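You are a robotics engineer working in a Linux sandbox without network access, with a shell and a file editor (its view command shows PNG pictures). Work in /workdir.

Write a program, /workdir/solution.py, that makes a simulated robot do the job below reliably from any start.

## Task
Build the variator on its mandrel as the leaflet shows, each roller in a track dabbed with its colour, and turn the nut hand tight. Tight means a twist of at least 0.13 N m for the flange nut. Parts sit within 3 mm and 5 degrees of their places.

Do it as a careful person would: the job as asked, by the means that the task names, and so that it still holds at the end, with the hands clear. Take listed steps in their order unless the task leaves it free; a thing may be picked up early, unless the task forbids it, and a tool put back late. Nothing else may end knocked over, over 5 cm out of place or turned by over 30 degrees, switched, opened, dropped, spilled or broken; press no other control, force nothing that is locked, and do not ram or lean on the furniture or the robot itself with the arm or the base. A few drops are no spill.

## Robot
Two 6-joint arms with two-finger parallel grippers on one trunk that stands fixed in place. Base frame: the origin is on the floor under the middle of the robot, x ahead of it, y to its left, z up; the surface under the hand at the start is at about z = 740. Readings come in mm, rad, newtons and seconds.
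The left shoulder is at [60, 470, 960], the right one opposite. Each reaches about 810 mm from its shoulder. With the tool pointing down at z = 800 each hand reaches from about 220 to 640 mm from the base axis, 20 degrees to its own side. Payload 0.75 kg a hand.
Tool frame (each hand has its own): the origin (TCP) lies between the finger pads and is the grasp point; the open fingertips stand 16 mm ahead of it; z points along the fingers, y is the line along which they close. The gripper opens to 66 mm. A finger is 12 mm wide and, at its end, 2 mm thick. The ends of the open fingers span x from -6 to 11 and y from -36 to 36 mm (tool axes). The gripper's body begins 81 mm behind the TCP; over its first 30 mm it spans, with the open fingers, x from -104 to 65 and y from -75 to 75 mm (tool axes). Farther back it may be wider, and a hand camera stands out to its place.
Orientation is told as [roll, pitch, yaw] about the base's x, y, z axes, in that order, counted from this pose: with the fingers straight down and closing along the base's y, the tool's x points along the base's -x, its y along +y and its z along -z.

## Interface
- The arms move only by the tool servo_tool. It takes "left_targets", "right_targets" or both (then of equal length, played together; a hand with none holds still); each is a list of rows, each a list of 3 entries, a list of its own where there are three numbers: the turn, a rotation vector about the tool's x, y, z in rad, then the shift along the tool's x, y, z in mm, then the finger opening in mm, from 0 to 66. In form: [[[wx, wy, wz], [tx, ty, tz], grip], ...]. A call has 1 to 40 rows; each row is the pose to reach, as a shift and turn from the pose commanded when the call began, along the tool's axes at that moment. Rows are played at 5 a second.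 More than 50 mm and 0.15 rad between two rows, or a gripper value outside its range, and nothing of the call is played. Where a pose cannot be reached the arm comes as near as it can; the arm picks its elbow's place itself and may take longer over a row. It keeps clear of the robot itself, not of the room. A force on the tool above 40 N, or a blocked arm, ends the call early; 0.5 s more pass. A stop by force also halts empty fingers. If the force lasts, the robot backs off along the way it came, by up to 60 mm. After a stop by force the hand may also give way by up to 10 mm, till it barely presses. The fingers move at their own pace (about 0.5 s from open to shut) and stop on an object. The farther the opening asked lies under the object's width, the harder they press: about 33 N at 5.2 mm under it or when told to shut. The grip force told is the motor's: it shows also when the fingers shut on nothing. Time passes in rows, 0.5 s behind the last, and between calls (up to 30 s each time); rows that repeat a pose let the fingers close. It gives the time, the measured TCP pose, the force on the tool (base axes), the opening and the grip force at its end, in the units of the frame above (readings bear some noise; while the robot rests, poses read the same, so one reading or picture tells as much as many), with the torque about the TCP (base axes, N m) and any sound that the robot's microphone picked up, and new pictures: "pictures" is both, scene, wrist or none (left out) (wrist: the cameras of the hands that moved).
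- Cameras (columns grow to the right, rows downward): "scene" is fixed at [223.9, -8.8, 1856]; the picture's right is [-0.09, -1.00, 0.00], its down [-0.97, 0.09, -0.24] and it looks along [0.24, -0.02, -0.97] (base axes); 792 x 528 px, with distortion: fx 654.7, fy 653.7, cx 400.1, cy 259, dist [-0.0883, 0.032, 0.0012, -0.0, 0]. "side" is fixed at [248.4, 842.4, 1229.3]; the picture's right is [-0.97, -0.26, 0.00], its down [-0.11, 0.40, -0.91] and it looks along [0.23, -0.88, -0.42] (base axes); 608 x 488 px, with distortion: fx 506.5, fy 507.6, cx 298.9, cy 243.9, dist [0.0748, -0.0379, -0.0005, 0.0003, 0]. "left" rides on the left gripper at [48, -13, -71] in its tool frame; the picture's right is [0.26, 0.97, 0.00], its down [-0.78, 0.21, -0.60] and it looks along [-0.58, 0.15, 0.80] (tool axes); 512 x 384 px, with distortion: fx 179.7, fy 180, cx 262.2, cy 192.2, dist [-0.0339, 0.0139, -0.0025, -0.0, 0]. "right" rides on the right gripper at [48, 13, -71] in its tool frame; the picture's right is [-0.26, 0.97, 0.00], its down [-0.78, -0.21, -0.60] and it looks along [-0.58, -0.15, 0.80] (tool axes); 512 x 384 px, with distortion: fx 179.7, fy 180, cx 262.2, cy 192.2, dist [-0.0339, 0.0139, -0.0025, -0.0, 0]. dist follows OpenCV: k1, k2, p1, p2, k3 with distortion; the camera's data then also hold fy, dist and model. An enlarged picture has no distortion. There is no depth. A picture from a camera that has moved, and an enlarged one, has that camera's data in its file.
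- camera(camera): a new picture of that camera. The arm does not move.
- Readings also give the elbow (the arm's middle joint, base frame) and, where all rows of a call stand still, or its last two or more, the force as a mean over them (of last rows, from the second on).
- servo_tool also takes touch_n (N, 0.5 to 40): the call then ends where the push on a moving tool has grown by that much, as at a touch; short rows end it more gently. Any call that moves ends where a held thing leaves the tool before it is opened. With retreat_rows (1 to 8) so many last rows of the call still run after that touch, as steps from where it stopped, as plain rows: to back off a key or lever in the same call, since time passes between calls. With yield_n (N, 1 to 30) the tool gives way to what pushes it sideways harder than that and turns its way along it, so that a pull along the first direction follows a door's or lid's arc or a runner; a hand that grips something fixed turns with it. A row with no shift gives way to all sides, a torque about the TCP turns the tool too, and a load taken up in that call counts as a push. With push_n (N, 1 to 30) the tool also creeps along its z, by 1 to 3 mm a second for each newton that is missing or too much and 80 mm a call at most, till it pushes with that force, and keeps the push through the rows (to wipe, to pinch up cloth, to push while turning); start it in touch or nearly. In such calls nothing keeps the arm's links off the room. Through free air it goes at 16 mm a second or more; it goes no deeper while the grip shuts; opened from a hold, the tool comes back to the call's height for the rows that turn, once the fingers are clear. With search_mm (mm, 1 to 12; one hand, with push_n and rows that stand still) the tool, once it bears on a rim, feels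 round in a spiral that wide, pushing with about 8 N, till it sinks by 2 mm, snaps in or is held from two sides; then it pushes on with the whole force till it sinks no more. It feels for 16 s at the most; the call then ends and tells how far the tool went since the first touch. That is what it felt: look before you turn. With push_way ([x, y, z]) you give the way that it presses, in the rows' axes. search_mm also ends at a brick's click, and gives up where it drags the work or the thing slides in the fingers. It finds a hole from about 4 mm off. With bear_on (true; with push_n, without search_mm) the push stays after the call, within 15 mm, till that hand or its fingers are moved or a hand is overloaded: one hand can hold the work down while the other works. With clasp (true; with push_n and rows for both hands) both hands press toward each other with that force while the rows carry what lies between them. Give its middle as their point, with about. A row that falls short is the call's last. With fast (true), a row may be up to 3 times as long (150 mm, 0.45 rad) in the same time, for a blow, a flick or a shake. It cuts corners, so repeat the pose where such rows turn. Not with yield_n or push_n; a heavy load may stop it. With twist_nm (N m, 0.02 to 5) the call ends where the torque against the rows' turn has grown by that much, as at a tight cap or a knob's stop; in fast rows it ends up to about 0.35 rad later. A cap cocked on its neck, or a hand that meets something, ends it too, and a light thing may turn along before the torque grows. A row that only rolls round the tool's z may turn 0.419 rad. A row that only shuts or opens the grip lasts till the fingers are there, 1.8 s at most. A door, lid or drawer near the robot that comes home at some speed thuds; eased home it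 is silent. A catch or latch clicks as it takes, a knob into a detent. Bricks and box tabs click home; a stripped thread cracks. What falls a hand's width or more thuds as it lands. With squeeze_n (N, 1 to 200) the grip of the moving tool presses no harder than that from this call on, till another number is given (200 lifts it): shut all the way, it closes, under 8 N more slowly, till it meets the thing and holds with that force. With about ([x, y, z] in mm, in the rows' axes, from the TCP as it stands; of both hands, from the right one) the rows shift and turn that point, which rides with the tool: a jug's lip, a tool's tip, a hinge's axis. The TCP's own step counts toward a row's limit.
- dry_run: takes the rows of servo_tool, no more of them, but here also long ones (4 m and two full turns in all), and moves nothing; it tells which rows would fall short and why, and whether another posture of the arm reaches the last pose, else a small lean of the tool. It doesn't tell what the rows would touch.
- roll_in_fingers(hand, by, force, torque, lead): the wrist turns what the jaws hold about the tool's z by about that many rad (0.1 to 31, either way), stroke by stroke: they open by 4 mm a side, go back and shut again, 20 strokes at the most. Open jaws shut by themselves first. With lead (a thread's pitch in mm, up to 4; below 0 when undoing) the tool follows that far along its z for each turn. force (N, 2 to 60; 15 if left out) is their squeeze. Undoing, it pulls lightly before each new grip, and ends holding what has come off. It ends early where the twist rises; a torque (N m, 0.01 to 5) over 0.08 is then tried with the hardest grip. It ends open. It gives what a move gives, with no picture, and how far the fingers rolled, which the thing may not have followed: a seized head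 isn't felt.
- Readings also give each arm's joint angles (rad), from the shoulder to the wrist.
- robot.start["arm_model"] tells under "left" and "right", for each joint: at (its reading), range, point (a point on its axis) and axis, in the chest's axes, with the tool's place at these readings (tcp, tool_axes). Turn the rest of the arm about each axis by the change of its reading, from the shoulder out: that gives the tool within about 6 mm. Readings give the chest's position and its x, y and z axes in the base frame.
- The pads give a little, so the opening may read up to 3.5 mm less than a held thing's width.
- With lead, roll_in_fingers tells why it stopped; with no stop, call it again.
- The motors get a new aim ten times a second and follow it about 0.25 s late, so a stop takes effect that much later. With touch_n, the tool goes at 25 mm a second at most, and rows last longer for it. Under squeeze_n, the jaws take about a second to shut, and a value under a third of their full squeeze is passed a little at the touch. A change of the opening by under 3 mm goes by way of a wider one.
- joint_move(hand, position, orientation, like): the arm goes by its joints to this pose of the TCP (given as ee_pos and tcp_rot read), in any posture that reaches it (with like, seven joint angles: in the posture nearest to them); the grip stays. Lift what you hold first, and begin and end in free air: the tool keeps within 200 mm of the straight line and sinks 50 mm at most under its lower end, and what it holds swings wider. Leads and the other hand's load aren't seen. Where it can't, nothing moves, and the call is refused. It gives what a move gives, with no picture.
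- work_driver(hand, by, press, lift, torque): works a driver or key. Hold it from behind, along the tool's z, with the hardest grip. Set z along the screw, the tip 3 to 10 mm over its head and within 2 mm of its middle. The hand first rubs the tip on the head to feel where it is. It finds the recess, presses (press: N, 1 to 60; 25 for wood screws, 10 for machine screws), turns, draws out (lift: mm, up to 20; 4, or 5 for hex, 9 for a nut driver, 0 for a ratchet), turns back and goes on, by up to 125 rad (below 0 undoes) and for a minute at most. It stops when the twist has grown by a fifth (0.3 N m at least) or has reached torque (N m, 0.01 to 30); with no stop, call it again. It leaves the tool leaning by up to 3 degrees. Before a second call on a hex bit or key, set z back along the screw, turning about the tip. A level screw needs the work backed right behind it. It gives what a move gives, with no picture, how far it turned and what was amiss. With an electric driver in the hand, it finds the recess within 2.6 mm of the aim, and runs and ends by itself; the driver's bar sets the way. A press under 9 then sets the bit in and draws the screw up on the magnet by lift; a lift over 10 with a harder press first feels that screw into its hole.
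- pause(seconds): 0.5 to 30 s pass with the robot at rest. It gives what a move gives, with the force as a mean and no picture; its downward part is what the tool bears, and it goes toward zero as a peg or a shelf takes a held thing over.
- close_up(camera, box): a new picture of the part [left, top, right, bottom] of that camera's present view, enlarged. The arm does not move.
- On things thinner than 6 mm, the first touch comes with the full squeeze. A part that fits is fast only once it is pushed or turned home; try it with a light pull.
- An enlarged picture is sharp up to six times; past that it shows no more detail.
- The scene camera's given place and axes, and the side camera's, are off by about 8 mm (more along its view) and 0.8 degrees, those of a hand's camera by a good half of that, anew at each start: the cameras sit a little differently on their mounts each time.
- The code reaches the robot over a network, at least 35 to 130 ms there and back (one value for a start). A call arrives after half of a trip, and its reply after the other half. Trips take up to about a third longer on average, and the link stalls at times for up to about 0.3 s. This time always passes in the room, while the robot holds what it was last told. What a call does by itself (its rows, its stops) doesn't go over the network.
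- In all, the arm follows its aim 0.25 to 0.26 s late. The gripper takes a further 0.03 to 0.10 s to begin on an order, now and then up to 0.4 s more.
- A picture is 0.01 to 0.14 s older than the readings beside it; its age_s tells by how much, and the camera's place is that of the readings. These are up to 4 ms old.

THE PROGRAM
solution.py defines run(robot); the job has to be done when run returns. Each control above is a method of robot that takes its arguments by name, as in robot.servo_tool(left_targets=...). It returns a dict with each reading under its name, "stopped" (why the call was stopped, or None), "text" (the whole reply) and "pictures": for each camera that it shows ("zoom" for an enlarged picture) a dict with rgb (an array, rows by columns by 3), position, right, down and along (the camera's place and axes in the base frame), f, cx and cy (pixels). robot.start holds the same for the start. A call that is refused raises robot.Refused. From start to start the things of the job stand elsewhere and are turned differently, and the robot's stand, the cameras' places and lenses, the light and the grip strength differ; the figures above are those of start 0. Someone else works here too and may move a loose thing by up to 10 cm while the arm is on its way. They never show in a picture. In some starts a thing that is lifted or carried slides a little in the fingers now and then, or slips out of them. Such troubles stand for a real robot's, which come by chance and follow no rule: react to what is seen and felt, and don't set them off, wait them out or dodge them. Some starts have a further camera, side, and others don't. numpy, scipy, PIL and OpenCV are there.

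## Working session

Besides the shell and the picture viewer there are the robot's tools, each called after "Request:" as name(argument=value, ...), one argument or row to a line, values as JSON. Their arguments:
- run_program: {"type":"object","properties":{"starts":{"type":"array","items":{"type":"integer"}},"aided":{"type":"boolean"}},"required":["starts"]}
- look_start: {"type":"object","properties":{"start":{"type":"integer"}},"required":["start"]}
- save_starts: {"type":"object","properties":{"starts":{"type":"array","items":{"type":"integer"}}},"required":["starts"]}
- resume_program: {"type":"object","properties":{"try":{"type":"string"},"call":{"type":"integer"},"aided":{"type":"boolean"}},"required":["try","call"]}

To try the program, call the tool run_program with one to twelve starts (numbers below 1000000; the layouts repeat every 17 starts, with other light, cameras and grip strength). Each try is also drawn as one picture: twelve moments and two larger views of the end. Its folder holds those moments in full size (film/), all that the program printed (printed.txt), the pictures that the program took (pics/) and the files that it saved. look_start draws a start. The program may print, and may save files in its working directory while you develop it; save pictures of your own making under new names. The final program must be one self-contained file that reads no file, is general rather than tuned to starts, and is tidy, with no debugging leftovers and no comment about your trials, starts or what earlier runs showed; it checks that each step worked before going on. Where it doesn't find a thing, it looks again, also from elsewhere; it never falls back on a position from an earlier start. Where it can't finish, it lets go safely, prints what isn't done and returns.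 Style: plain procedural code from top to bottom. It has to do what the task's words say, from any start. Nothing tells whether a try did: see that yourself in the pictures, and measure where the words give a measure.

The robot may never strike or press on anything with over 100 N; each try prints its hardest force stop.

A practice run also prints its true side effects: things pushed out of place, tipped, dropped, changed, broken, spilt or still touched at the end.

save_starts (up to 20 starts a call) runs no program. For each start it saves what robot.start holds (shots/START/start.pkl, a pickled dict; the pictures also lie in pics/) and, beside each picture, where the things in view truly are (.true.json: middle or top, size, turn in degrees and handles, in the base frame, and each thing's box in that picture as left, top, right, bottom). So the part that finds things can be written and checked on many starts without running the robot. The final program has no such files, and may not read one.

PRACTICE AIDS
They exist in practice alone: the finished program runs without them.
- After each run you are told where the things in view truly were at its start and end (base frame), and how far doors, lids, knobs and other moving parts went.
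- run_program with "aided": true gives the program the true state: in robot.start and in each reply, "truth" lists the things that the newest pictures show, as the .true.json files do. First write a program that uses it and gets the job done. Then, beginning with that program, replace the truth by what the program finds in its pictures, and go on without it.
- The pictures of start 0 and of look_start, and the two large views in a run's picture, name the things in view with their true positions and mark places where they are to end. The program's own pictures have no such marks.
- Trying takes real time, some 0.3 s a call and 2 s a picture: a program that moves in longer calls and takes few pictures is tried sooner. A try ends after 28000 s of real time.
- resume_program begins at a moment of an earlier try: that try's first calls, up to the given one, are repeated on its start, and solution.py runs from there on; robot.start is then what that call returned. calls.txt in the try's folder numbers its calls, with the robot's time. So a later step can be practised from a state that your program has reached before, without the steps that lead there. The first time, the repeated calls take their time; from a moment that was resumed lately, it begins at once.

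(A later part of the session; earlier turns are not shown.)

```bash
cd /workdir; cat dev/i_do.py
```

```text
# ---------------------------------------------------------------- watching the parts and the work

def alike(k, poses, T):
    """Of the poses and those that look the same for a kind of part, the one nearest to T."""
    poses = (np.reshape(poses, (-1, 1, 4, 4)) @ k["same"]).reshape(-1, 4, 4)
    best = poses[np.linalg.norm(mismatch(T, poses, k["shape"]["middle"]) * [1, 1, 1, 20, 20, 20], axis=1).argmin()]
    return best @ pose(R=rz(yaw_of(inv(best) @ T))) if k["round"] else best


def apart(part, T):
    """By how many mm a pose differs from the one believed for a part."""
    return np.linalg.norm(mismatch(part["T"], T, part["shape"]["middle"]) * [1, 1, 1, 25, 25, 25])


def see_loose(h, part):
    """Looks at a part that lies under the hand and corrects its pose; gives by how much."""
    k, X = part["kind"], middle_of(part)
    v = look(h, X, k["shape"]["radius"] + 12)
    score, T = match([v], k, [part["T"]], 8, others(part))
    if score < 0.62:
        score, T = max((score, T), match([v], k, rest_guesses(k, X), 14, others(part)), key=lambda r: r[0])
    note("loose " + k["name"], v, [(k["shape"], T)], score)  #D
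    missed, part["missed"] = part["missed"], None
    if score < 0.48:
        shown, whole = (len(seen_edges(v, k["shape"], part["T"], solids)[0]) for solids in (others(part), []))
        if shown < 0.6 * whole and missed is not None and np.linalg.norm(X - missed) < 5:
            # Something hides it from here, and it has just been seen at this place from elsewhere.
            return 0.0
        part.update(T=None, last=X, missed=X)
        raise Setback("the " + k["name"] + " is not where it was")
    T = alike(k, T, part["T"])
    say("  moved", mismatch(part["T"], T, k["shape"]["middle"]) * [1, 1, 1, 57, 57, 57])  #D
    change, part["T"] = apart(part, T), T
    return change


def see_held(h):
    """Looks how the part sits in the fingers; gives by how much that differs from what was believed."""
    part = ARM[h]["held"]
    k, m = part["kind"], part["shape"]
    part["T"] = here(h) @ part["in_hand"]
    v = look(h, middle_of(part), m["radius"] + 7)
    part["T"], solids = v["tool"] @ part["in_hand"], others(part)
    axes = np.kron(np.eye(2), v["tool"][:3, :3])
    belief = axes @ np.diag(1 / np.r_[1.5, 0.4, 1.5, np.radians([2, 8, 3])] ** 2) @ axes.T
    starts = [part["T"] @ pose(R=rz(np.radians(a))) for a in ((0, -5, 5) if k is GEAR else (0,))]
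    score, T = best_fit([v], m, starts, solids, belief, share=0.4)
    for pivots, reach in ((np.arange(-30, 31, 5), 6), (np.arange(-105, 106, 7.5), 12)):
        if score < 0.55 or (k is SLIDER and reach < 12):
            pad = apply(v["tool"], part["grip"]["pad"])
            guesses = [nudge(G, np.r_[0, 0, 0, a * v["tool"][:3, 1]], pad) for G in starts for a in np.radians(pivots)]
            found = [G for _, G in search(v, m, guesses, reach, solids, 3)[:6]] or starts
            better, G = best_fit([v], m, found, solids, belief / 4, share=0.4)
            if better > max(score + 0.03, 0.35 + 0.01 * min(apart(part, alike(k, G, part["T"])), 15)):
                score, T = better, G
    note("held " + k["name"], v, [(m, T)], score)  #D
    part["unseen"] = (part["unseen"] + 1) * (score < 0.35)
    if part["unseen"]:
        return 0.0
    T = alike(k, T, part["T"])
    say("  slid", mismatch(part["in_hand"], inv(v["tool"]) @ T, m["middle"]) * [1, 1, 1, 57, 57, 57], "width", ARM[h]["width"])  #D
    change = apart(part, T)
    part.update(T=T, in_hand=inv(v["tool"]) @ T)
    part["grip"] = dict(part["grip"], G=inv(part["in_hand"]))
    return change


def move_with(thing, T, riders):
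    step = T @ np.linalg.inv(thing["T"])
    for t in [thing] + riders:
        t["T"] = step @ t["T"]


def move_work(T):
    """Takes the mandrel, with all that is on it, to stand at T."""
    move_with(MANDREL, T, [p for p in PARTS if p["seated"]])


def correct(v, thing, belief):
    """Fits the mandrel, the pulley face or the plate anew, and moves along what it carries; gives the score, or none if it is hidden."""
    m, solids = thing["shape"], others(thing)
    if len(seen_edges(v, m, thing["T"], solids)[0]) < 60:
        return []
    score, T = best_fit([v], m, [thing["T"]], solids, belief, share=0)
    note("work " + thing.get("kind", dict(name="mandrel"))["name"], v, [(m, T)], score)  #D
    say("  off", mismatch(thing["T"], T, np.zeros(3)) * [1, 1, 1, 57, 57, 57])  #D
    if score > 0.45 and thing is MANDREL:
        move_work(T)
    elif score > 0.45:
        off = (T - MANDREL["T"])[:3, 3] * [1, 1, 0]
        move_work(shifted(MANDREL["T"], unit(off) * max(np.linalg.norm(off) - 0.8, 0)))
        move_with(thing, T, riders_of(thing))
    return [score]


def riders_of(part):
    return [p for p in parts_of(ROLLER if part["kind"] is PULLEY else SLIDER) if p["seated"]]


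def turn_evidence(v, wheel, angles):
    """For each further turn of the pulley face or the plate, how much the edges that would move speak for it."""
    m = wheel["shape"]
    telling = np.linalg.norm(np.cross(unit(np.cross(UP, m["X"])), m["D"]), axis=1) > 0.4
    shown = [(dict(m, X=m["X"][telling], D=m["D"][telling], sides=m["sides"][:0]), wheel)]
    shown += [(p["shape"], p) for p in riders_of(wheel) if p["kind"] is SLIDER]
    evidence, still = np.zeros(len(angles)), others(*turning_parts())
    for n, S in enumerate(wheel["T"] @ pose(R=rz(angles)) @ inv(wheel["T"])):
        for m, part in shown:
            T = S @ part["T"]
            X, D = seen_edges(v, m, T, still + [(p["shape"], S @ p["T"]) for p in turning_parts() if p is not part])
            if len(X):
                u, normals, _ = edge_lines(v, apply(T, X), D @ T[:3, :3].T)
                evidence[n] += m["step"] * (match_edges(v, u, normals, 0.7 * pixels_per_mm(v, T))[1] - 0.3).sum()
    return evidence - 10 * np.abs(angles)


def see_turn(v):
    """Finds how far the pulley face and the plate have turned on the shaft. The plate has some play on the ribs, less with a slider."""
    face, plate, angles = parts_of(PULLEY)[0], parts_of(PLATE)[0], np.radians(np.arange(-60, 60, 1.5))
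    merit = turn_evidence(v, face, angles)
    if plate["seated"]:
        slack = wrap(yaw_of(plate["T"]) - yaw_of(face["T"]) + angles - angles[:, None], THIRD)
        merit = merit[:, None] + turn_evidence(v, plate, angles) - 300 * np.maximum(np.abs(slack) - (0.04 if riders_of(plate) else 0.095), 0)
    for wheel, k in zip((face, plate), np.unravel_index(merit.argmax(), merit.shape)):
        say("  turned by", np.degrees(angles[k]), merit.max())  #D
        move_with(wheel, wheel["T"] @ pose(R=rz(angles[k])), riders_of(wheel))


def see_work(h):
    """Looks at the mandrel and what turns on it, and corrects the poses of those that are in sight."""
    v = look(h, apply(MANDREL["T"], [0, 0, 70]), 85)
    scores = correct(v, MANDREL, spread(1, 0.2, 0.03, 1))
    wheels = [p for p in parts_of(PULLEY) + parts_of(PLATE) if p["seated"]]
    if wheels:
        for wheel in wheels:
            correct(v, wheel, spread(0.6, 0.2, 0.3, 0.05))
        see_turn(v)
        for wheel in wheels:
            scores += correct(v, wheel, spread(0.4, 0.2, 0.2, 0.7))
    if max(scores, default=1) < 0.45:
        W["work in doubt"] = True
        raise Setback("the mandrel is not where it was")
    return v


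def blueness(v, X, solids):
    """How much more blue than red a view shows at some points; zero if they are hidden."""
    X = X[in_sight(v, X, solids)]
    return np.diff(tint(np.median(sample(v, project(v, X)[0][None])[0], 0)))[0] if len(X) > 2 else 0.0


def read_tracks():
    """Notes which colour each track of the seated pulley face is dabbed with, and which tracks hold a roller.

    A knock may throw a roller out, or spin the face unseen by a third of a turn."""
    face, dabs, fillings, earlier = parts_of(PULLEY)[0], np.zeros(6), np.zeros(6), []
    patch, seated = 2.2 * np.array([(0, 0, 0), (0, 1, 0), (0, -1, 0), (0.74, 0, 0.68), (-0.74, 0, -0.68)]), riders_of(face)
    while (not fillings.all() if seated else np.count_nonzero(dabs) < 5) and len(earlier) < 4:
        v = see_work(go_to_see(middle_of(face), 190, earlier, 900))
        for n, track in enumerate(face["T"] @ pose(R=rz(TRACKS))):
            dabs[n] += blueness(v, apply(track, DAB + patch + 0.2 * UP), others())
            fillings[n] = fillings[n] or blueness(v, apply(track, patch + [30.7, 0, 27]), others(*seated))
    say("tracks", dabs, fillings)  #D
    face.setdefault("dabs", ["blue" if b > np.median(dabs) else "yellow" for b in dabs])
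    for part in seated:
        part.update(T=None, seated=False, last=middle_of(part), goal=part["T"])
    for T, dab, filling in sorted(zip(roller_places(), face["dabs"], fillings), key=lambda track: track[2] == 0):
        part = next((p for p in seated if p["colour"] == dab and not p["seated"]), None)
        if part and (filling == 0 or filling * (1 if dab == "blue" else -1) > 0.33):
            part.update(T=T, seated=True)
    face["counted"] = len(riders_of(face))


def is_home(k, T, goal):
    miss = mismatch(goal, alike(k, T, goal), k["shape"]["middle"])
    askew = np.linalg.norm(miss[3:] if k is SLIDER else np.cross(T[:3, 2], goal[:3, 2]))
    return np.hypot(*miss[:2]) < 3 and abs(miss[2]) < 2.5 and askew < 0.11


def in_notch(T):
    """The place of a slider in the notch of the plate that is nearest to T."""
    plate = parts_of(PLATE)[0]["T"]
    return alike(SLIDER, [plate @ pose(R=rz(n * THIRD)) @ pose([44, 0, SLIDER["seat"] - PLATE["seat"]]) for n in range(3)], T)


def see_work_with(h, part, goal):
    """Looks at the work, supposing that a roller or slider lies at its goal; gives how far the pulley seems to have shifted."""
    face = parts_of(PULLEY)[0]
    before = face["T"][:3, 3]
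    part.update(T=in_notch(goal) if part["kind"] is SLIDER else goal, seated=True)
    try:
        see_work(h)
    finally:
        part.update(T=None, seated=False)
    return face["T"][:3, 3] - before


def see_seated(h, part, felt):
    """Looks whether a part has reached its seat.

    One look will do if the hand has felt it go down. Else it takes two sides, as it always does to tell the height of a slider."""
    k, m = part["kind"], part["shape"]
    goal, earlier, views, trusted = part["goal"], [here(h)], [], felt and k is not SLIDER
    for n in range(3):
        if n or not felt:
            h = go_to_see(apply(goal, m["middle"]), 130 + m["radius"], earlier)
        if is_any(k, ROLLER, SLIDER):
            shift = see_work_with(h, part, goal)
            goal, views = alike(k, goals_for(part), goal), [dict(v, T=shifted(v["T"], shift)) for v in views]
        X, solids = apply(goal, m["middle"]), others(part)
        views.insert(0, look(h, X, m["radius"] + (12 + 12 * n if felt else 35)))
        if not (n or trusted):
            continue
        shrink = int(np.clip(pixels_per_mm(views[0], goal) * 0.6, 1, 6))
        starts = [goal @ pose(R=rz(a)) for a in (0, -0.06, 0.06)]
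        starts += [T for _, T in search(views[0], m, starts[:1], 2.5, solids, shrink)]
        score, T = best_fit(views[:1] if trusted else views, m, starts, solids, spread(1, 1, 0.7, 5), share=0.25)
        say("  firm", score, mismatch(goal, T, m["middle"]) * [1, 1, 1, 57, 57, 57], [unit(X - v["T"][:3, 3]) for v in views])  #D
        if n and not (trusted and score > 0.45 and is_home(k, T, goal)):
            guesses = [L for z in np.arange(0, k["mouth"] - k["seat"] + 5, 4) for L in leaning(shifted(goal, z * UP), 0.3, X + z * UP)]
            starts = [goal] + [G for _, G in search(views[0], m, guesses, 10, solids, shrink)[:6]]
            starts += [shifted(T, z * (views[0]["T"][:3, 3] - X) / (views[0]["T"][2, 3] - X[2])) for z in (0, 4, 8)]
            other, G = best_fit(views, m, starts, solids, spread(3, 3, 8, 15), share=0.25)
            score, T = (other, G) if other > score + 0.03 else (score, T)
            part["T"] = T if score > 0.55 else None
        note("seated " + k["name"], views[0], [(m, T)], score)  #D
        say("  off", mismatch(goal, T, m["middle"]) * [1, 1, 1, 57, 57, 57])  #D
        if score > 0.45 and is_home(k, T, goal):
            return part.update(T=in_notch(T) if k is SLIDER else T, seated=True)


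# ---------------------------------------------------------------- handling the parts

def rise(h, height, **options):
    return go(h, plumb(h, here(h), height)[1:], stride=15, **options)


def descend(h, T, point, near=1.3, above=1.5, then_creep=False):
    """Brings the tool down to a pose, and tries anew where it lands too far to the side or above.

    Before creeping on, a pent-up force in the joints counts as a miss too, since it pushes the tool aside when they break loose."""
    for n in range(6):
        miss = settle(h, T, point)
        aside = np.hypot(*miss[:2]) + then_creep * 0.2 * max(np.hypot(*ARM[h]["force"][:2]) - 4, 0)
        say("  settled", miss, ARM[h]["force"])  #D
        if aside < near + 0.15 * n and -above - 0.15 * n < miss[2] < 1.5 + 0.25 * n:
            return
    if miss[2] < -above - 1.5:
        raise Setback("the hand met something on its way down")


def creep(h, point, to, guided=(0, 0), via=None):
    """Lets a point of the tool creep down toward a place till it meets something; gives how far above the place it ends.

    guided: between these heights above the place it goes on even where it is slowed."""
    arm = ARM[h]
    while True:
        at, lead = apply(here(h), point), arm["lead"]
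        left = at[2] - to[2]
        way = via - at if via is not None and at[2] > via[2] + 6 else np.append((to - at)[:2], -np.clip(left, 15, 25))
        rows = int(np.clip(left / 3 + 2, 3, 8 if left < guided[1] else 4))
        go_on(stay(h, rows, push_n=4.5, push_way=(unit(way) @ forward(h, arm["q"] + lead)[:3, :3]).tolist()))
        arm["lead"] = lead
        went = at[2] - apply(here(h), point)[2]
        say("  crept to", apply(here(h), point) - to, "force", arm["force"])  #D
        if left - went < -1.5 or went < (0.4 if guided[0] < left - went < guided[1] else 1.4 * rows - 1):
            return left - went


def close_on(h, grip):
    set_fingers(h, 0)
    say("  closed", ARM[h]["width"], "for", grip["width"])  #D
    if not (2 if "rough" in grip else grip["width"] - 4.5) < ARM[h]["width"] < grip["width"] + 2.5:
        raise Setback("the fingers did not close on the part")


def way_out(part):
    """The shift to the side that a part needs before it can be lifted past its neighbours."""
    solids = [(p["shape"], p["T"]) for p in PARTS if p is not part and p["T"] is not None and not p["seated"]]
    shifts = [np.zeros(3)] + [8 * rz(a)[:, 0] for a in np.arange(8) * np.pi / 4]
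    room = [clearance(shifted(part["T"], d + np.arange(2, 30, 1.5)[:, None] * UP), part_points(part), solids, floor=False) for d in shifts]
    return shifts[0 if room[0] > 0 else np.argmax(room)]


def pick(part, leg):
    """Takes a part up, unless a close look shows that it needs another grip."""
    h, grip = leg["hand"], leg["grip"]
    ARM[h]["grip"] = min(leg["opening"], 66)
    travel(h, within_reach(h, shifted(part["T"] @ grip["G"], 40 * UP)))
    if see_loose(h, part) > 3.5:
        return
    T = part["T"] @ grip["G"]
    descend(h, T, grip["pad"])
    if grip["pad"][2] > 14 and clearance(shifted(T, -2.5 * UP), hand_points(ARM[h]["width"]), others(part)) < 0:
        # A grip with the very tips holds only if these touch what the part lies on.
        creep(h, grip["pad"], apply(T, grip["pad"]))
    close_on(h, grip)
    in_hand = inv(here(h)) @ part["T"]
    in_hand[1, 3] = inv(grip["G"])[1, 3]
    part.update(in_hand=in_hand, grip=grip, width=ARM[h]["width"], origin=middle_of(part), goal=None, unseen=0)
    ARM[h]["held"] = part
    aside = way_out(part)
    if aside.any():
        go(h, [joints_for(h, shifted(here(h), aside + UP))], stride=4)
    rise(h, 35)
    if "rough" not in grip:
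        see_held(h)


def let_go(h, opening, height):
    part, ARM[h]["held"] = ARM[h]["held"], None
    if part:
        part.update(T=None, last=apply(here(h) @ part["in_hand"], part["shape"]["middle"]))
    set_fingers(h, opening)
    if ARM[h]["width"] > opening + 1.2:
        # The fingertips have sunk round the walls of a track, and would lift the pulley face.
        set_fingers(h, ARM[h]["width"] + 3.2)
    reply = follow(h, plumb(h, here(h), height)[1:], stride=15)
    if reply["stopped"]:
        get_clear()


def put_aside(part, leg):
    """Puts the held part down on the table, to be taken up another way."""
    h, k = leg["hand"], part["kind"]
    part["goal"] = None
    travel(h, within_reach(h, shifted(leg["to"] @ inv(part["in_hand"]), 35 * UP)))
    if see_held(h) > 3.5:
        return
    point = apply(part["in_hand"], k["shape"]["middle"])
    descend(h, shifted(leg["to"] @ inv(part["in_hand"]), (leg["lift"] + 1.3) * UP), point, 2.5)
    let_go(h, leg["release"], 40)
    R = min((leg["to"][:3, :3] @ R.T for R, _ in k["rests"]), key=lambda R: -R[2, 2])
    part["T"] = resting(k["shape"], turn(np.cross(R[:, 2], UP)) @ leg["to"][:3, :3], part["last"])


def put_down(h):
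    """Feels what a hand holds down onto a free spot of the table, however it hangs in the fingers."""
    part = ARM[h]["held"]
    pad, opening, options = part["grip"]["pad"], min(ARM[h]["width"] + 9, 66), []
    below = (apply(here(h), pad) - apply(here(h) @ part["in_hand"], part["shape"]["hull"]))[:, 2].max()
    for X in free_spots(part) or [part["origin"]]:
        for n, R in enumerate((here(h)[:3, :3], DOWN)):
            for T in [pose(X + below * UP - R @ pad, R) for R in rz(np.arange(12) * np.pi / 6) @ R]:
                options.append((strain(h, column(T, 60)).max() + 15 * n, T))
    options = sorted((o for o in options if o[0] < np.inf), key=lambda o: o[0])
    if not options:
        raise Setback("no place to put the " + part["kind"]["name"] + " down")
    T = next((T for _, T in options if clearance(column(T, 60), hand_points(opening), others(part), floor=False) > 0), options[0][1])
    travel(h, shifted(T, (part["shape"]["radius"] + 10) * UP))
    creep(h, pad, apply(T, pad) - below * UP)
    let_go(h, opening, 50)
    part["goal"] = None


def lower_onto(h, part, goal, offset):
    """Lowers the held part toward its goal, aimed off by an offset outward and sideways; gives how far above the goal it stops."""
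    k, m = part["kind"], part["shape"]
    foot = apply(inv(goal), np.append(apply(goal, m["middle"])[:2], apply(goal, m["hull"])[:, 2].min()))
    outward = unit((apply(goal, foot) - MANDREL["T"][:3, 3]) * [1, 1, 0] + [1e-3, 0, 0])
    offset = offset[0] * outward + offset[1] * np.cross(UP, outward)
    over, notch = shifted(goal, offset + (k["mouth"] - k["seat"] + 2.5) * UP), None
    if k is SLIDER:
        over, goal = shifted(over, -0.8 * outward), shifted(in_notch(goal), 0.5 * outward)
        notch = apply(goal, foot) + offset + 7.5 * UP
    descend(h, over @ inv(part["in_hand"]), apply(part["in_hand"], foot), 0.6 if is_any(k, ROLLER, SLIDER) else 1, 5, True)
    return creep(h, apply(part["in_hand"], foot), apply(goal, foot), (k["drop"], k["mouth"] - k["seat"] - 5), notch)


def lookout(h, part, goal):
    """Where to hover with a part over its goal; for a slider so that neither it nor the fingers hide its rib."""
    over = shifted(goal @ inv(part["in_hand"]), rise_over(part["kind"]) * UP)
    if part["kind"] is not SLIDER:
        return within_reach(h, over)
    marks = apply(goal, [(x, y, 7.4) for x in (-5, 0, 5) for y in (-6.7, 6.7)] + [(x, y, 15.4) for x in (-1, 4, 9) for y in (-2, 2)])
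    fingers, eye, in_part, rated = fingers_shape(ARM[h]["width"]), mount(h)[:3, 3], inv(part["in_hand"]), []
    for aside in [(x, y, 0) for x in (0, 8, 16, 24) for y in (0, -10, 10, -20, 20)]:
        T = within_reach(h, shifted(over, goal[:3, :3] @ aside))
        X = apply(inv(T), marks)
        covered = hidden(fingers, X, eye, -1) | hidden(part["shape"], apply(in_part, X), apply(in_part, eye), -1)
        rated.append((covered.mean() + 0.015 * np.linalg.norm(aside) + (strain(h, T) == np.inf), T))
    return min(rated, key=lambda r: r[0])[1]


def review():
    """Takes a good look at the work from above."""
    see_work(go_to_see(apply(MANDREL["T"], [0, 0, 85]), 190, [], 900))


def fit_on(part, leg):
    """Lowers the held part onto its seat and lets it go; where it catches, tries a little to the side."""
    h, k = leg["hand"], part["kind"]
    part["goal"] = leg["to"]
    for n, offset in enumerate(((0, 0), (0, 0), (0, 0.7), (0, -0.7), (-1, 0), (1, 0), (0, 1.4), (0, -1.4))):
        travel(h, lookout(h, part, part["goal"]))
        slid = see_held(h)
        see_work(h)
        goal = part["goal"] = alike(k, goals_for(part), leg["to"])
        if part["unseen"] > 1:
            break
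        if slid > 3.5 or np.linalg.norm((goal - leg["to"])[:3, 3]) > 5:
            return
        left = lower_onto(h, part, goal, offset)
        say("  left", left, "lift", leg["lift"])  #D
        if left < k["drop"] or (n > 3 and left < leg["lift"] + 1.5):
            let_go(h, leg["release"], max(40, 150 + TABLE - apply(here(h), part["grip"]["pad"])[2]))
            see_seated(h, part, True)
            if not part["seated"]:
                raise Setback("the " + k["name"] + " is not in its seat")
            return
    note_mishap()
    put_down(h)
    review()
    raise Setback("the " + k["name"] + " does not go down")


def spin(angle):
    """Turns the pulley face on its boss, so that the next place to fill comes within reach."""
    plate = parts_of(PLATE)[0]
    part, holds = (plate, PLATE["grips"]) if plate["seated"] else (parts_of(PULLEY)[0], RIM_GRIPS)
    stroke = plan_stroke(part, holds, angle)
    h, grip = stroke["hand"], stroke["grip"]
    say("spin", h, np.degrees(stroke["angle"]), "of", np.degrees(angle))  #D
    ARM[h]["grip"] = stroke["opening"]
    travel(h, within_reach(h, shifted(part["T"] @ grip["G"], 35 * UP)))
    see_work(h)
    descend(h, part["T"] @ grip["G"], grip["pad"])
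    close_on(h, grip)
    start = here(h)
    go(h, list(joints_for(h, about_shaft(np.linspace(0, stroke["angle"], int(abs(stroke["angle"]) / 0.07) + 2)[1:]) @ start)))
    spin_model(yaw_of(here(h) @ inv(start)))
    let_go(h, stroke["opening"], 35)
    see_work(h)
```

```bash
cd /workdir; cat dev/j_job.py dev/k_run.py; cat dev/g_move.py
```

```text
# ---------------------------------------------------------------- turning the nut

PITCH, FLAT = 1.5, np.pi / 3
NUT_HOME, TWIST = 128.5, 0.2


def see_nut(h):
    """Looks how the nut stands on the thread; gives its height on the mandrel."""
    nut = parts_of(NUT)[0]
    v = look(h, middle_of(nut), 24)
    starts = [shifted(nut["T"], z * UP) @ pose(R=rz(a)) for z in (0, 2.5) for a in np.radians([0, -15, 15, 30])]
    score, T = best_fit([v], nut["shape"], starts, others(nut, MANDREL), spread(0.5, 2, 3, 15), share=0.2)
    note("nut", v, [(nut["shape"], T)], score)  #D
    T = alike(NUT, T, nut["T"])
    say("  nut at", (inv(MANDREL["T"]) @ T)[:3, 3], "tilt", np.degrees(T[:2, 2]), "yaw", np.degrees(yaw_of(T)), "believed", np.degrees(yaw_of(nut["T"])))  #D
    if score < 0.4:
        raise Setback("the nut is not to be seen on the thread")
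    nut["T"] = pose(np.append(MANDREL["T"][:2, 3], T[2, 3]), rz(yaw_of(T)))
    return T[2, 3] - MANDREL["T"][2, 3]


def swing(h, T, first, last, pace=1.0, **options):
    """Swings the tool along the thread from one angle to another, counted from the pose T."""
    angles = np.linspace(first, last, int(abs(last - first) / 0.135 / pace) + 2)[1:]
    poses = about_shaft(angles) @ shifted(T, (PITCH * angles / (2 * np.pi))[:, None] * UP)
    return follow(h, list(joints_for(h, poses)), pace=1, **options)


def grasp_nut(h, T, pad, angle):
    """Closes the fingers on the nut's flats at the pose T, coming from where the last stroke has left them."""
    if angle < -0.5:
        go_on(swing(h, T, angle, -0.2))
        go_on(swing(h, T, -0.2, 0))
    for _ in range(3):
        miss = mismatch(here(h), T, pad)
        if np.hypot(*miss[:2]) > 2.2 or abs(miss[2]) > 2 or np.linalg.norm(miss[3:]) > 0.07:
            descend(h, T, pad, 1.6)
        set_fingers(h, 0)
        say("  closed", ARM[h]["width"], mismatch(here(h), T, pad)[:3])  #D
        if 14.5 < ARM[h]["width"] < 18.5:
            return
        set_fingers(h, 35)
        rise(h, 10)
    raise Setback("the fingers did not close on the nut")


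def tighten():
    """Runs the nut down stroke by stroke. It is tight when it stands at the foot of the thread and withstands a twist in a further stroke."""
    nut = parts_of(NUT)[0]
    stroke = plan_stroke(nut, SPANNER_GRIPS, -3.3)
    h, grip, end = stroke["hand"], stroke["grip"], stroke["angle"]
    say("TIGHTEN", h, np.degrees(end), (nut["T"] @ grip["G"])[:3, 2])  #D
    ARM[h]["grip"] = 35
    top = nut["T"] @ grip["G"]
    travel(h, within_reach(h, shifted(top, 35 * UP)))
    see_work(h)
    height, angle, stuck, withstood = see_nut(h), 0, False, 0
    for _ in range(60):
        top = shifted(top, apply(nut["T"] @ grip["G"], grip["pad"]) - apply(top, grip["pad"]))
        start = -((np.arctan2(top[1, 1], top[0, 1]) - yaw_of(nut["T"]) + 0.05) % FLAT) + 0.05
        grasp_nut(h, about_shaft(start) @ top, grip["pad"], angle - start)
        length = 0.45 if stuck else max(start - end, 0.45)
        if height < NUT_HOME + 2 and not 0.25 < length % FLAT < 0.8:
            # The nut looks the same after a sixth of a turn, so only such a stroke shows whether it has followed.
            length -= (length - 0.8) % FLAT
        before, yaw = here(h), yaw_of(nut["T"])
        reply = swing(h, before, 0, -length, 0.35 if stuck else 1, twist_nm=TWIST)
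        turned = wrap(yaw_of(here(h) @ inv(before)) + 2.5) - 2.5
        say("  turned", np.degrees([start, turned]), reply["stopped"], reply[h + "_ft_force"], reply[h + "_wrist_torque"], ARM[h]["width"])  #D
        angle = start + turned
        nut["T"] = about_shaft(turned) @ shifted(nut["T"], PITCH * turned / (2 * np.pi) * UP)
        set_fingers(h, 35)
        height = see_nut(h)
        twisted = "torque" in (reply["stopped"] or "")
        withstood = (withstood + 1 + 2 * twisted) * (stuck and abs(wrap(yaw_of(nut["T"]) - yaw, FLAT)) < 0.15)
        stuck = bool(reply["stopped"]) or abs(wrap(yaw_of(nut["T"]) - yaw - turned, FLAT)) > 0.17
        if withstood >= 3 and height < NUT_HOME + 2:
            W["tight"] = True
            return rise(h, 60)
        if withstood > 8:
            break
    raise Setback("the nut does not come tight")


# ---------------------------------------------------------------- setbacks

def get_clear():
    """Notes a part that has left the fingers, and draws the hands up."""
    for h in HANDS:
        arm, part = ARM[h], ARM[h]["held"]
        if is_parked(h) and not part:
            continue
        stay(h, 3)
        tips = apply(here(h), [3.7, 0, 15.2])
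        on_work = MANDREL["T"] is not None and np.linalg.norm((tips - MANDREL["T"][:3, 3])[:2]) < 25 and tips[2] < TABLE + 138
        if part and arm["width"] < (part["width"] - 2 if on_work else 1.5):
            part.update(T=None, last=tips)
            arm["held"] = None
            set_fingers(h, part["width"] + 3)
        elif part:
            part["width"] = arm["width"]
        elif arm["grip"] == 0:
            set_fingers(h, arm["width"] + 6)
        follow(h, plumb(h, here(h), np.clip(TABLE + 170 - tips[2], 20, 100))[1:], stride=15)


def find_work():
    """Finds the mandrel anew near its last place: first the widest circles of the work, then how the base is turned."""
    m, earlier = MANDREL["shape"], []
    loaded = [(p["shape"], inv(MANDREL["T"]) @ p["T"]) for p in PARTS if p["seated"]]
    rims = [(52.1, 102.5), (55.4, 102.5)] if parts_of(PULLEY)[0]["seated"] else [(59.16, 50.29)]
    circles = shape(tubes=[(0, 5, rims[0][1] - 1, rims[0][1])], circles=rims, step=2)
    places = [shifted(MANDREL["T"], (x, y, 0)) for x in range(-120, 121, 20) for y in range(-120, 121, 20)]
    for _ in range(4):
        X, fits = MANDREL["T"][:3, 3] + 45 * UP, [(0, None)]
        v = look(go_to_see(X, 270, earlier, 935), X, 190)
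        for _, S in search(v, circles, places, 14, shrink=3, least=60)[:4]:
            S = fit([v], circles, S, spread(10, 0.2, 0.03, 0.1))[0]
            solids = [(s, S @ on) for s, on in loaded]
            turns = search(v, m, [S @ pose(R=rz(a)) for a in np.radians(np.arange(-45, 46, 3))], 1, solids, 3)
            fits += [best_fit([v], m, [T], solids, spread(2, 0.2, 0.03, 5), share=0.1) for _, T in turns[:2]]
        score, T = max(fits, key=lambda f: f[0])
        note("find work", v, [(m, T)] * (T is not None), score)  #D
        if score > 0.5:
            W["work in doubt"] = False
            return move_work(T)
    raise Setback("the mandrel was not found again")


def find_again(k):
    """Looks for the missing parts of a kind: where they were last, on the work, and over the whole table; then all that from other sides."""
    if any(p["T"] is None and p["goal"] is not None for p in parts_of(k)):
        review()
    work, sides = apply(MANDREL["T"], [0, 0, 60]), {}
    for _ in range(3):
        for n, part in enumerate(parts_of(k)):
            if part["T"] is None and part["last"] is not None:
                X, to_work = np.append(part["last"][:2], TABLE + 9), np.linalg.norm((part["last"] - work)[:2])
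                if part["goal"] is not None and to_work < 70:
                    see_seated(HANDS[int(is_parked("left"))], part, False)
                if part["T"] is None and to_work > 60:
                    examine(X, 45, [k])
                    examine_perches(X, 55, k, sides.setdefault(n, []))
                if to_work < 130:
                    examine_perches(work, 90, k, sides.setdefault("work", []))
        if is_any(k, *missing_kinds()):
            review()
            views = overview()
            chart = map_of(views)
            find_parts(views, chart, 12)
            for X in peaks(unexplained(chart), 50, 3):
                examine_perches(X, 35, k, [])
            examine_perches(work, 90, k, sides.setdefault("work", []))
        if not is_any(k, *missing_kinds()):
            return
    raise DeadEnd("the " + k["name"] + " was not found")


# ---------------------------------------------------------------- the job

PATIENCE = 3600
PATIENCE = 2400  #D


def advance(k):
    """Does the next thing that brings a part of this kind nearer to its seat."""
    for h in HANDS:
        part = ARM[h]["held"]
        if part:
            leg = dict(cost=np.inf) if "rough" in part["grip"] else plan(part, goals_for(part), (h, part["grip"]))
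            say("PUT", k["name"], h, leg.get("home"), leg["cost"], leg.get("lift"), leg.get("release"))  #D
            if leg["cost"] == np.inf:
                put_down(h)
                note_mishap()
                find_again(part["kind"])
                return review()
            return fit_on(part, leg) if leg["home"] else put_aside(part, leg)
    counted = parts_of(PULLEY)[0].get("counted")
    if (k is ROLLER and counted is None) or (k is PLATE and counted != len(parts_of(ROLLER))):
        return read_tracks()
    if is_any(k, *missing_kinds()):
        return find_again(k)
    move = next_move(k)
    say("MOVE", k["name"], move.get("hand"), move["cost"], len(move.get("legs", [])), move.get("opening"))  #D
    if move["cost"] == np.inf:
        for part in [p for p in parts_of(k) if not p["seated"]]:
            part.update(T=None, last=middle_of(part))
        raise Setback("no way to take the " + k["name"])
    return spin(move["turn"]) if "turn" in move else pick(move["part"], move)


def build():
    """Seats the parts in the leaflet's order and tightens the nut; after a setback it gets clear and tries anew."""
    setbacks = 0
    for _ in range(150):
        k = next((p["kind"] for p in PARTS if not p["seated"]), None)
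        checkpoint(k["name"] if k else "tighten")  #D
        if W["time"] > PATIENCE and k:
            break
        try:
            if W.get("work in doubt"):
                find_work()
            elif k:
                advance(k)
            else:
                return tighten()
        except Setback as setback:
            say("SETBACK", setback)  #D
            setbacks += 1
            if setbacks > 6:  #D
                raise  #D
            if setbacks > 20:
                raise
            if k is ROLLER:
                parts_of(PULLEY)[0]["counted"] = None
            note_mishap()
            get_clear()
    raise Setback("the job takes too long")


def withdraw():
    """Puts down what is held and takes the hands away."""
    for _ in range(4):
        try:
            for h in HANDS:
                if ARM[h]["held"]:
                    put_down(h)
            for h in HANDS:
                if not is_parked(h) and not ARM[h]["held"]:
                    carry(h, PARKED[h])
        except Setback:
            get_clear()


def run(robot):
    robot = Logged(robot)  #D
    W["robot"] = robot
    take_in(robot.start)
    for h in HANDS:
        picture = robot.start["pictures"][h]
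        W["lens", h] = dict(f=picture["f"], c=np.array([picture["cx"], picture["cy"]]), size=np.array([512, 384]))
        note_mount(h, robot.start)
    try:
        survey()
        checkpoint("survey")  #D
        build()
    except Exception as trouble:
        print("Stopped:", trouble)
        import traceback; traceback.print_exc()  #D
        get_clear()
    withdraw()
    undone = [p["kind"]["name"] for p in PARTS if not p["seated"]] + ["tightening the nut"] * (not W.get("tight"))
    print("Not done: " + ", ".join(undone) if undone else "The variator is built and the nut is tight.")


# ---------------------------------------------------------------- keeping clear of things on the way

MAIN, LEAST_STEP = [0, 1, 2, 4], np.array([0, 5, 5, 0, 5, 0]) / 1000
PARKED = {h: pose([330, y, 1020], DOWN) for h, y in zip(HANDS, (400, -400))}
BODY = np.array([(x, y, -81, 4) for x in (-22, -11, 0, 11, 22) for y in np.linspace(-76, 76, 13)]
                + [(x, y, -108, 5) for x in (-22, 22) for y in (-76, -50, 50, 76)]
                + [(x, y, z, 5) for x, z in ((45, -83), (54, -77), (62, -70), (69, -82), (55, -93), (34, -90)) for y in (-24, -8, 8, 24)]
                + [(x, y, z, 5) for x, z in ((-99, -102), (-108, -122), (-77, -110), (-55, -119), (-38, -125)) for y in (-22, -7, 7, 22)]
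                + [(0, 0, z, 45) for z in (-135, -165, -200)], float)


def hand_points(opening):
    """Points on the hand, each with the gap that it needs."""
    s = np.array([0, 2, 4, 7, 10, 14, 19, 25, 32, 40, 50, 62, 75, 88])[:, None, None, None]
    across, outer, side = np.linspace(0, 1, 5)[:, None, None], np.array([0, 1])[:, None], np.array([-1, 1])
    wide = np.minimum(s, 72)
    x = -1.26 - 0.369 * wide + across * (10 + 0.561 * wide)
    y = side * (opening / 2 - 0.09 + 0.105 * s + outer * np.minimum(1.74 + 0.351 * s, 22))
    return np.vstack([np.stack(np.broadcast_arrays(x, y, 15.19 - s, 0.2 + 0.035 * s), -1).reshape(-1, 4), BODY])


def part_points(part):
    """Points on a part, in its own frame."""
    return np.vstack([part["shape"]["hull"], part["shape"]["X"][::4]])


def clearance(poses, points, solids, floor=True):
    """The least gap to spare between points that ride on any of the poses and the things around."""
    poses = np.reshape(poses, (-1, 4, 4))
    X = points[:, :3] @ np.swapaxes(poses[:, :3, :3], 1, 2) + poses[:, None, :3, 3]
    needed = points[:, 3] if points.shape[1] > 3 else np.zeros(len(points))
    return (gaps(X.reshape(-1, 3), solids, 14 + needed.max(), floor).reshape(X.shape[:2]) - needed).min()


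def strain(h, T):
    """How awkward tool poses are for an arm; infinite where it does not reach them."""
    q0, q1, q2, q3, q4, q5 = np.moveaxis(joints_for(h, T), -1, 0)
    bend = q2 - CRANK
    ok = (bend > 0.47) & (bend < 2.5) & (np.abs(q0) < 1.9) & (q1 < 1.215) & (np.abs(q3) < 1.9) & (q4 > 0.3) & (q4 < 2.05) & (np.abs(q5) < 2.85)
    cost = 6 * (1 + T[..., 2, 2]) + 6 * np.maximum(0.85 - bend, 0) + 20 * np.maximum(0.6 - bend, 0)
    cost += 60 * np.maximum(q1 - 1.16, 0) + 3 * np.maximum(0.6 - q4, 0) + 0.4 * q3 ** 2 + 0.1 * q5 ** 2
    for M in ARM[h]["mishaps"]:
        cost += 3 * np.exp(-(((T - M)[..., :3, :] / [0.3, 0.3, 0.3, 25]) ** 2).sum((-2, -1)))
    return np.where(ok, cost, np.inf)


def note_mishap():
    """Makes the present poses of the hands count as awkward, so that a step that keeps failing is tried another way."""
    for h in HANDS:
        ARM[h]["mishaps"].append(here(h))


def within_reach(h, T):
    """The pose, drawn in toward the shoulder as far as it has to be."""
    wrist = T[:3, 3] - HAND * T[:3, 2] - SHOULDER[h]
    beyond = np.hypot(*wrist[:2]) - np.sqrt(592 ** 2 - wrist[2] ** 2)
    return shifted(T, -max(beyond, 0) * unit(wrist * [1, 1, 0]))


def plumb(h, T, rise):
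    """The joints along the way straight up from a pose."""
    return [joints_for(h, within_reach(h, shifted(T, z * UP))) for z in np.linspace(0, rise, int(abs(rise) / 18) + 2)]


def here(h):
    return tool_pose(h, ARM[h]["q"])


def go_on(reply):
    if reply["stopped"]:
        raise Setback(reply["stopped"])
    if any(arm["held"] and arm["width"] < arm["held"]["width"] - 2 for arm in ARM.values()):
        raise Setback("a part slipped in the fingers")
    return reply


def go(h, path, **options):
    return go_on(follow(h, path, **options))


def is_parked(h):
    return np.linalg.norm(here(h)[:3, 3] - PARKED[h][:3, 3]) < 60


def travel(h, T, **options):
    """Moves one hand to a pose, once the other is out of the way."""
    for other in HANDS:
        if other != h and not is_parked(other):
            carry(other, PARKED[other])
    return carry(h, T, **options)


def carry(h, T, **options):
    """Up, across and down, no higher than the things between require."""
    start, part = here(h), ARM[h]["held"]
    points, solids = hand_points(ARM[h]["width"]), others(part)
    if part:
        points = np.vstack([points, np.insert(apply(part["in_hand"], part_points(part)), 3, 0, 1)])
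    for z in np.arange(max(start[2, 3], T[2, 3]), 1200, 15):
        rise, fall = plumb(h, start, z - start[2, 3]), plumb(h, T, z - T[2, 3])[::-1]
        across = np.linspace(rise[-1], fall[0], 2 * steps_between(h, rise[-1], fall[0], 30) + 1)
        poses = tool_pose(h, across)
        ends = min(clearance(poses[[0, -1]], points, solids), 12)
        if z > 1020 or (ends > 4 and clearance(poses, points, solids) > ends - 2):
            break
    path = rise[1:] * int(z > start[2, 3] + 2) + fall[:1] + fall[1:] * int(z > T[2, 3] + 2)
    return go(h, path, stride=28 if part else 40, **options)


def settle(h, T, point):
    """Brings a point of the tool down to where it is at the pose T; gives what is missing.

    The joints stick, and more so when they turn back, so each keeps its way through the last two steps."""
    arm, goal = ARM[h], joints_for(h, T)
    step = goal - joints_for(h, shifted(T, 5 * UP))
    way = np.where(np.abs(step) > 0.002, np.sign(step), np.where(arm["way"] < 0, -1, 1))
    step[MAIN] = (way * np.maximum(np.abs(step), LEAST_STEP))[MAIN]
    aside = np.array([0.003 * way[0], 0, 0, 0, 0, 0])
    path = plumb(h, shifted(T, 20 * UP), max(here(h)[2, 3] - T[2, 3] - 20, 0))[-2:0:-1]
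    go(h, [q - 2 * aside for q in path] + [goal - 4 * step - 2 * aside, goal - 2 * step - aside], stride=12)
    weight, aimed = 1 / np.array([0.2, 0.2, 0.3, 0.01, 0.01, 0.01]), arm["q"]
    for target in (tool_pose(h, goal - step * [0, 1, 1, 1, 1, 1]), T):
        miss = mismatch(target, tool_pose(h, aimed + 1e-4 * np.eye(7, 6, -1)), point)
        if miss[0, 2] > 14:
            break
        J, change = ((miss[1:] - miss[0]).T / 1e-4)[:, MAIN], np.zeros(6)
        bounds = np.where(way[MAIN] > 0, 0, -np.inf), np.where(way[MAIN] < 0, 0, np.inf)
        change[MAIN] = lsq_linear(J * weight[:, None], -miss[0] * weight, bounds, method="bvls").x
        go_on(play(h, [arm["q"] + arm["lead"] + change] * 2, touch_n=25))
        aimed = (aimed + change + arm["q"]) / 2
    return mismatch(here(h), T, point)[:3]


# ---------------------------------------------------------------- taking pictures

def zoom(h, box):
    picture = W["robot"].close_up(camera=h, box=[int(b) for b in box])["pictures"]["zoom"]
    return dict(hand_view(h, picture), n=picture["n"])  #D
    return hand_view(h, picture)


def look(h, X, radius):
    """An enlarged picture of what lies within the radius of a point."""
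    lens = W["lens", h]
    u, depth = project(dict(lens, T=here(h) @ mount(h)), np.array(X, float))
    off = (u - lens["c"]) / lens["f"]
    u = lens["c"] + lens["f"] * off * (1 - 0.025 * min(off @ off, 4))
    half = np.clip(lens["f"] * radius / max(depth, radius) * np.sqrt(1 + off @ off), 32, 186) * np.array([4 / 3, 1])
    u = np.clip(u, half + 1, lens["size"] - half - 1)
    return zoom(h, np.r_[u - half, u + half])


def viewpoint(h, X, distance, lowest, earlier=(), spare=20):
    """A pose from which a hand's camera has a good view of a point, unlike the earlier ones: (cost, pose)."""
    facing = np.arctan2(*(X - SHOULDER[h])[1::-1])
    yaw, tilt, far = (a.ravel() for a in np.meshgrid(facing + np.radians(np.arange(-90, 91, 15)), np.radians([-15, 0, 15, 30, 42]), [1, 1.25, 1.6, 2, 2.6]))
    R = tool_axes(yaw, tilt)
    eye = CAL[h]["mount"][:3, 3]
    sight = R @ unit(np.array([-0.17, -0.006 * eye[1], 1.0]))
    poses = pose(X - sight * (far * distance)[:, None] - R @ eye, R)
    cost = 0.5 * strain(h, poses) + 5 * np.log(far) + 3 * (1 + sight[:, 2]) + np.where(poses[:, 2, 3] < lowest, np.inf, 0)
    for T in earlier:
        cost += 5 * np.exp(-(np.linalg.norm(poses[:, :3, :3] - T[:3, :3], axis=(1, 2)) / 0.9) ** 2)
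        cost += 8 * np.exp(-(np.linalg.norm(sight - unit(X - apply(T, eye)), axis=1) / 0.33) ** 2) * (distance < 160)
    points, solids = hand_points(66), others()
    if LEAFLET["T"] is None:
        cost[poses[:, 0, 3] > 560] = np.inf
    ring = X + 14 * np.array([(1, 0, 0), (0, 1, 0), (-1, 0, 0), (0, -1, 0)])
    around = [(m, T) for m, T in solids if np.linalg.norm(apply(T, m["middle"]) - X) > 30]
    best = np.inf, None
    for k in np.argsort(cost):
        if cost[k] >= best[0]:
            break
        if clearance(poses[k], points + [0, 0, 0, spare], solids) > 0:
            blocked = sum(hidden(m, apply(inv(T), ring), apply(inv(T) @ poses[k], eye)) for m, T in around if m["radius"] > 20) > 0
            best = min(best, (cost[k] + 4 * np.mean(blocked), poses[k]), key=lambda b: b[0])
    return best


def go_to_see(X, distance, earlier, lowest=830):
    """Brings the hand that can do it best to a new viewpoint, which joins the earlier ones; gives that hand."""
    rated = {h: viewpoint(h, X, distance, lowest, earlier, 60 if ARM[h]["held"] else 20) for h in HANDS}
    h = min(HANDS, key=lambda h: rated[h][0] + 1.5 * is_parked(h) + 3 * bool(ARM[h]["held"]))
    if rated[h][1] is None:
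        raise Setback("no hand can get a view of the place")
    earlier.append(rated[h][1])
    travel(h, earlier[-1])
    if ARM[h]["width"] < 55 and not ARM[h]["held"]:
        set_fingers(h, 66)
    return h
```

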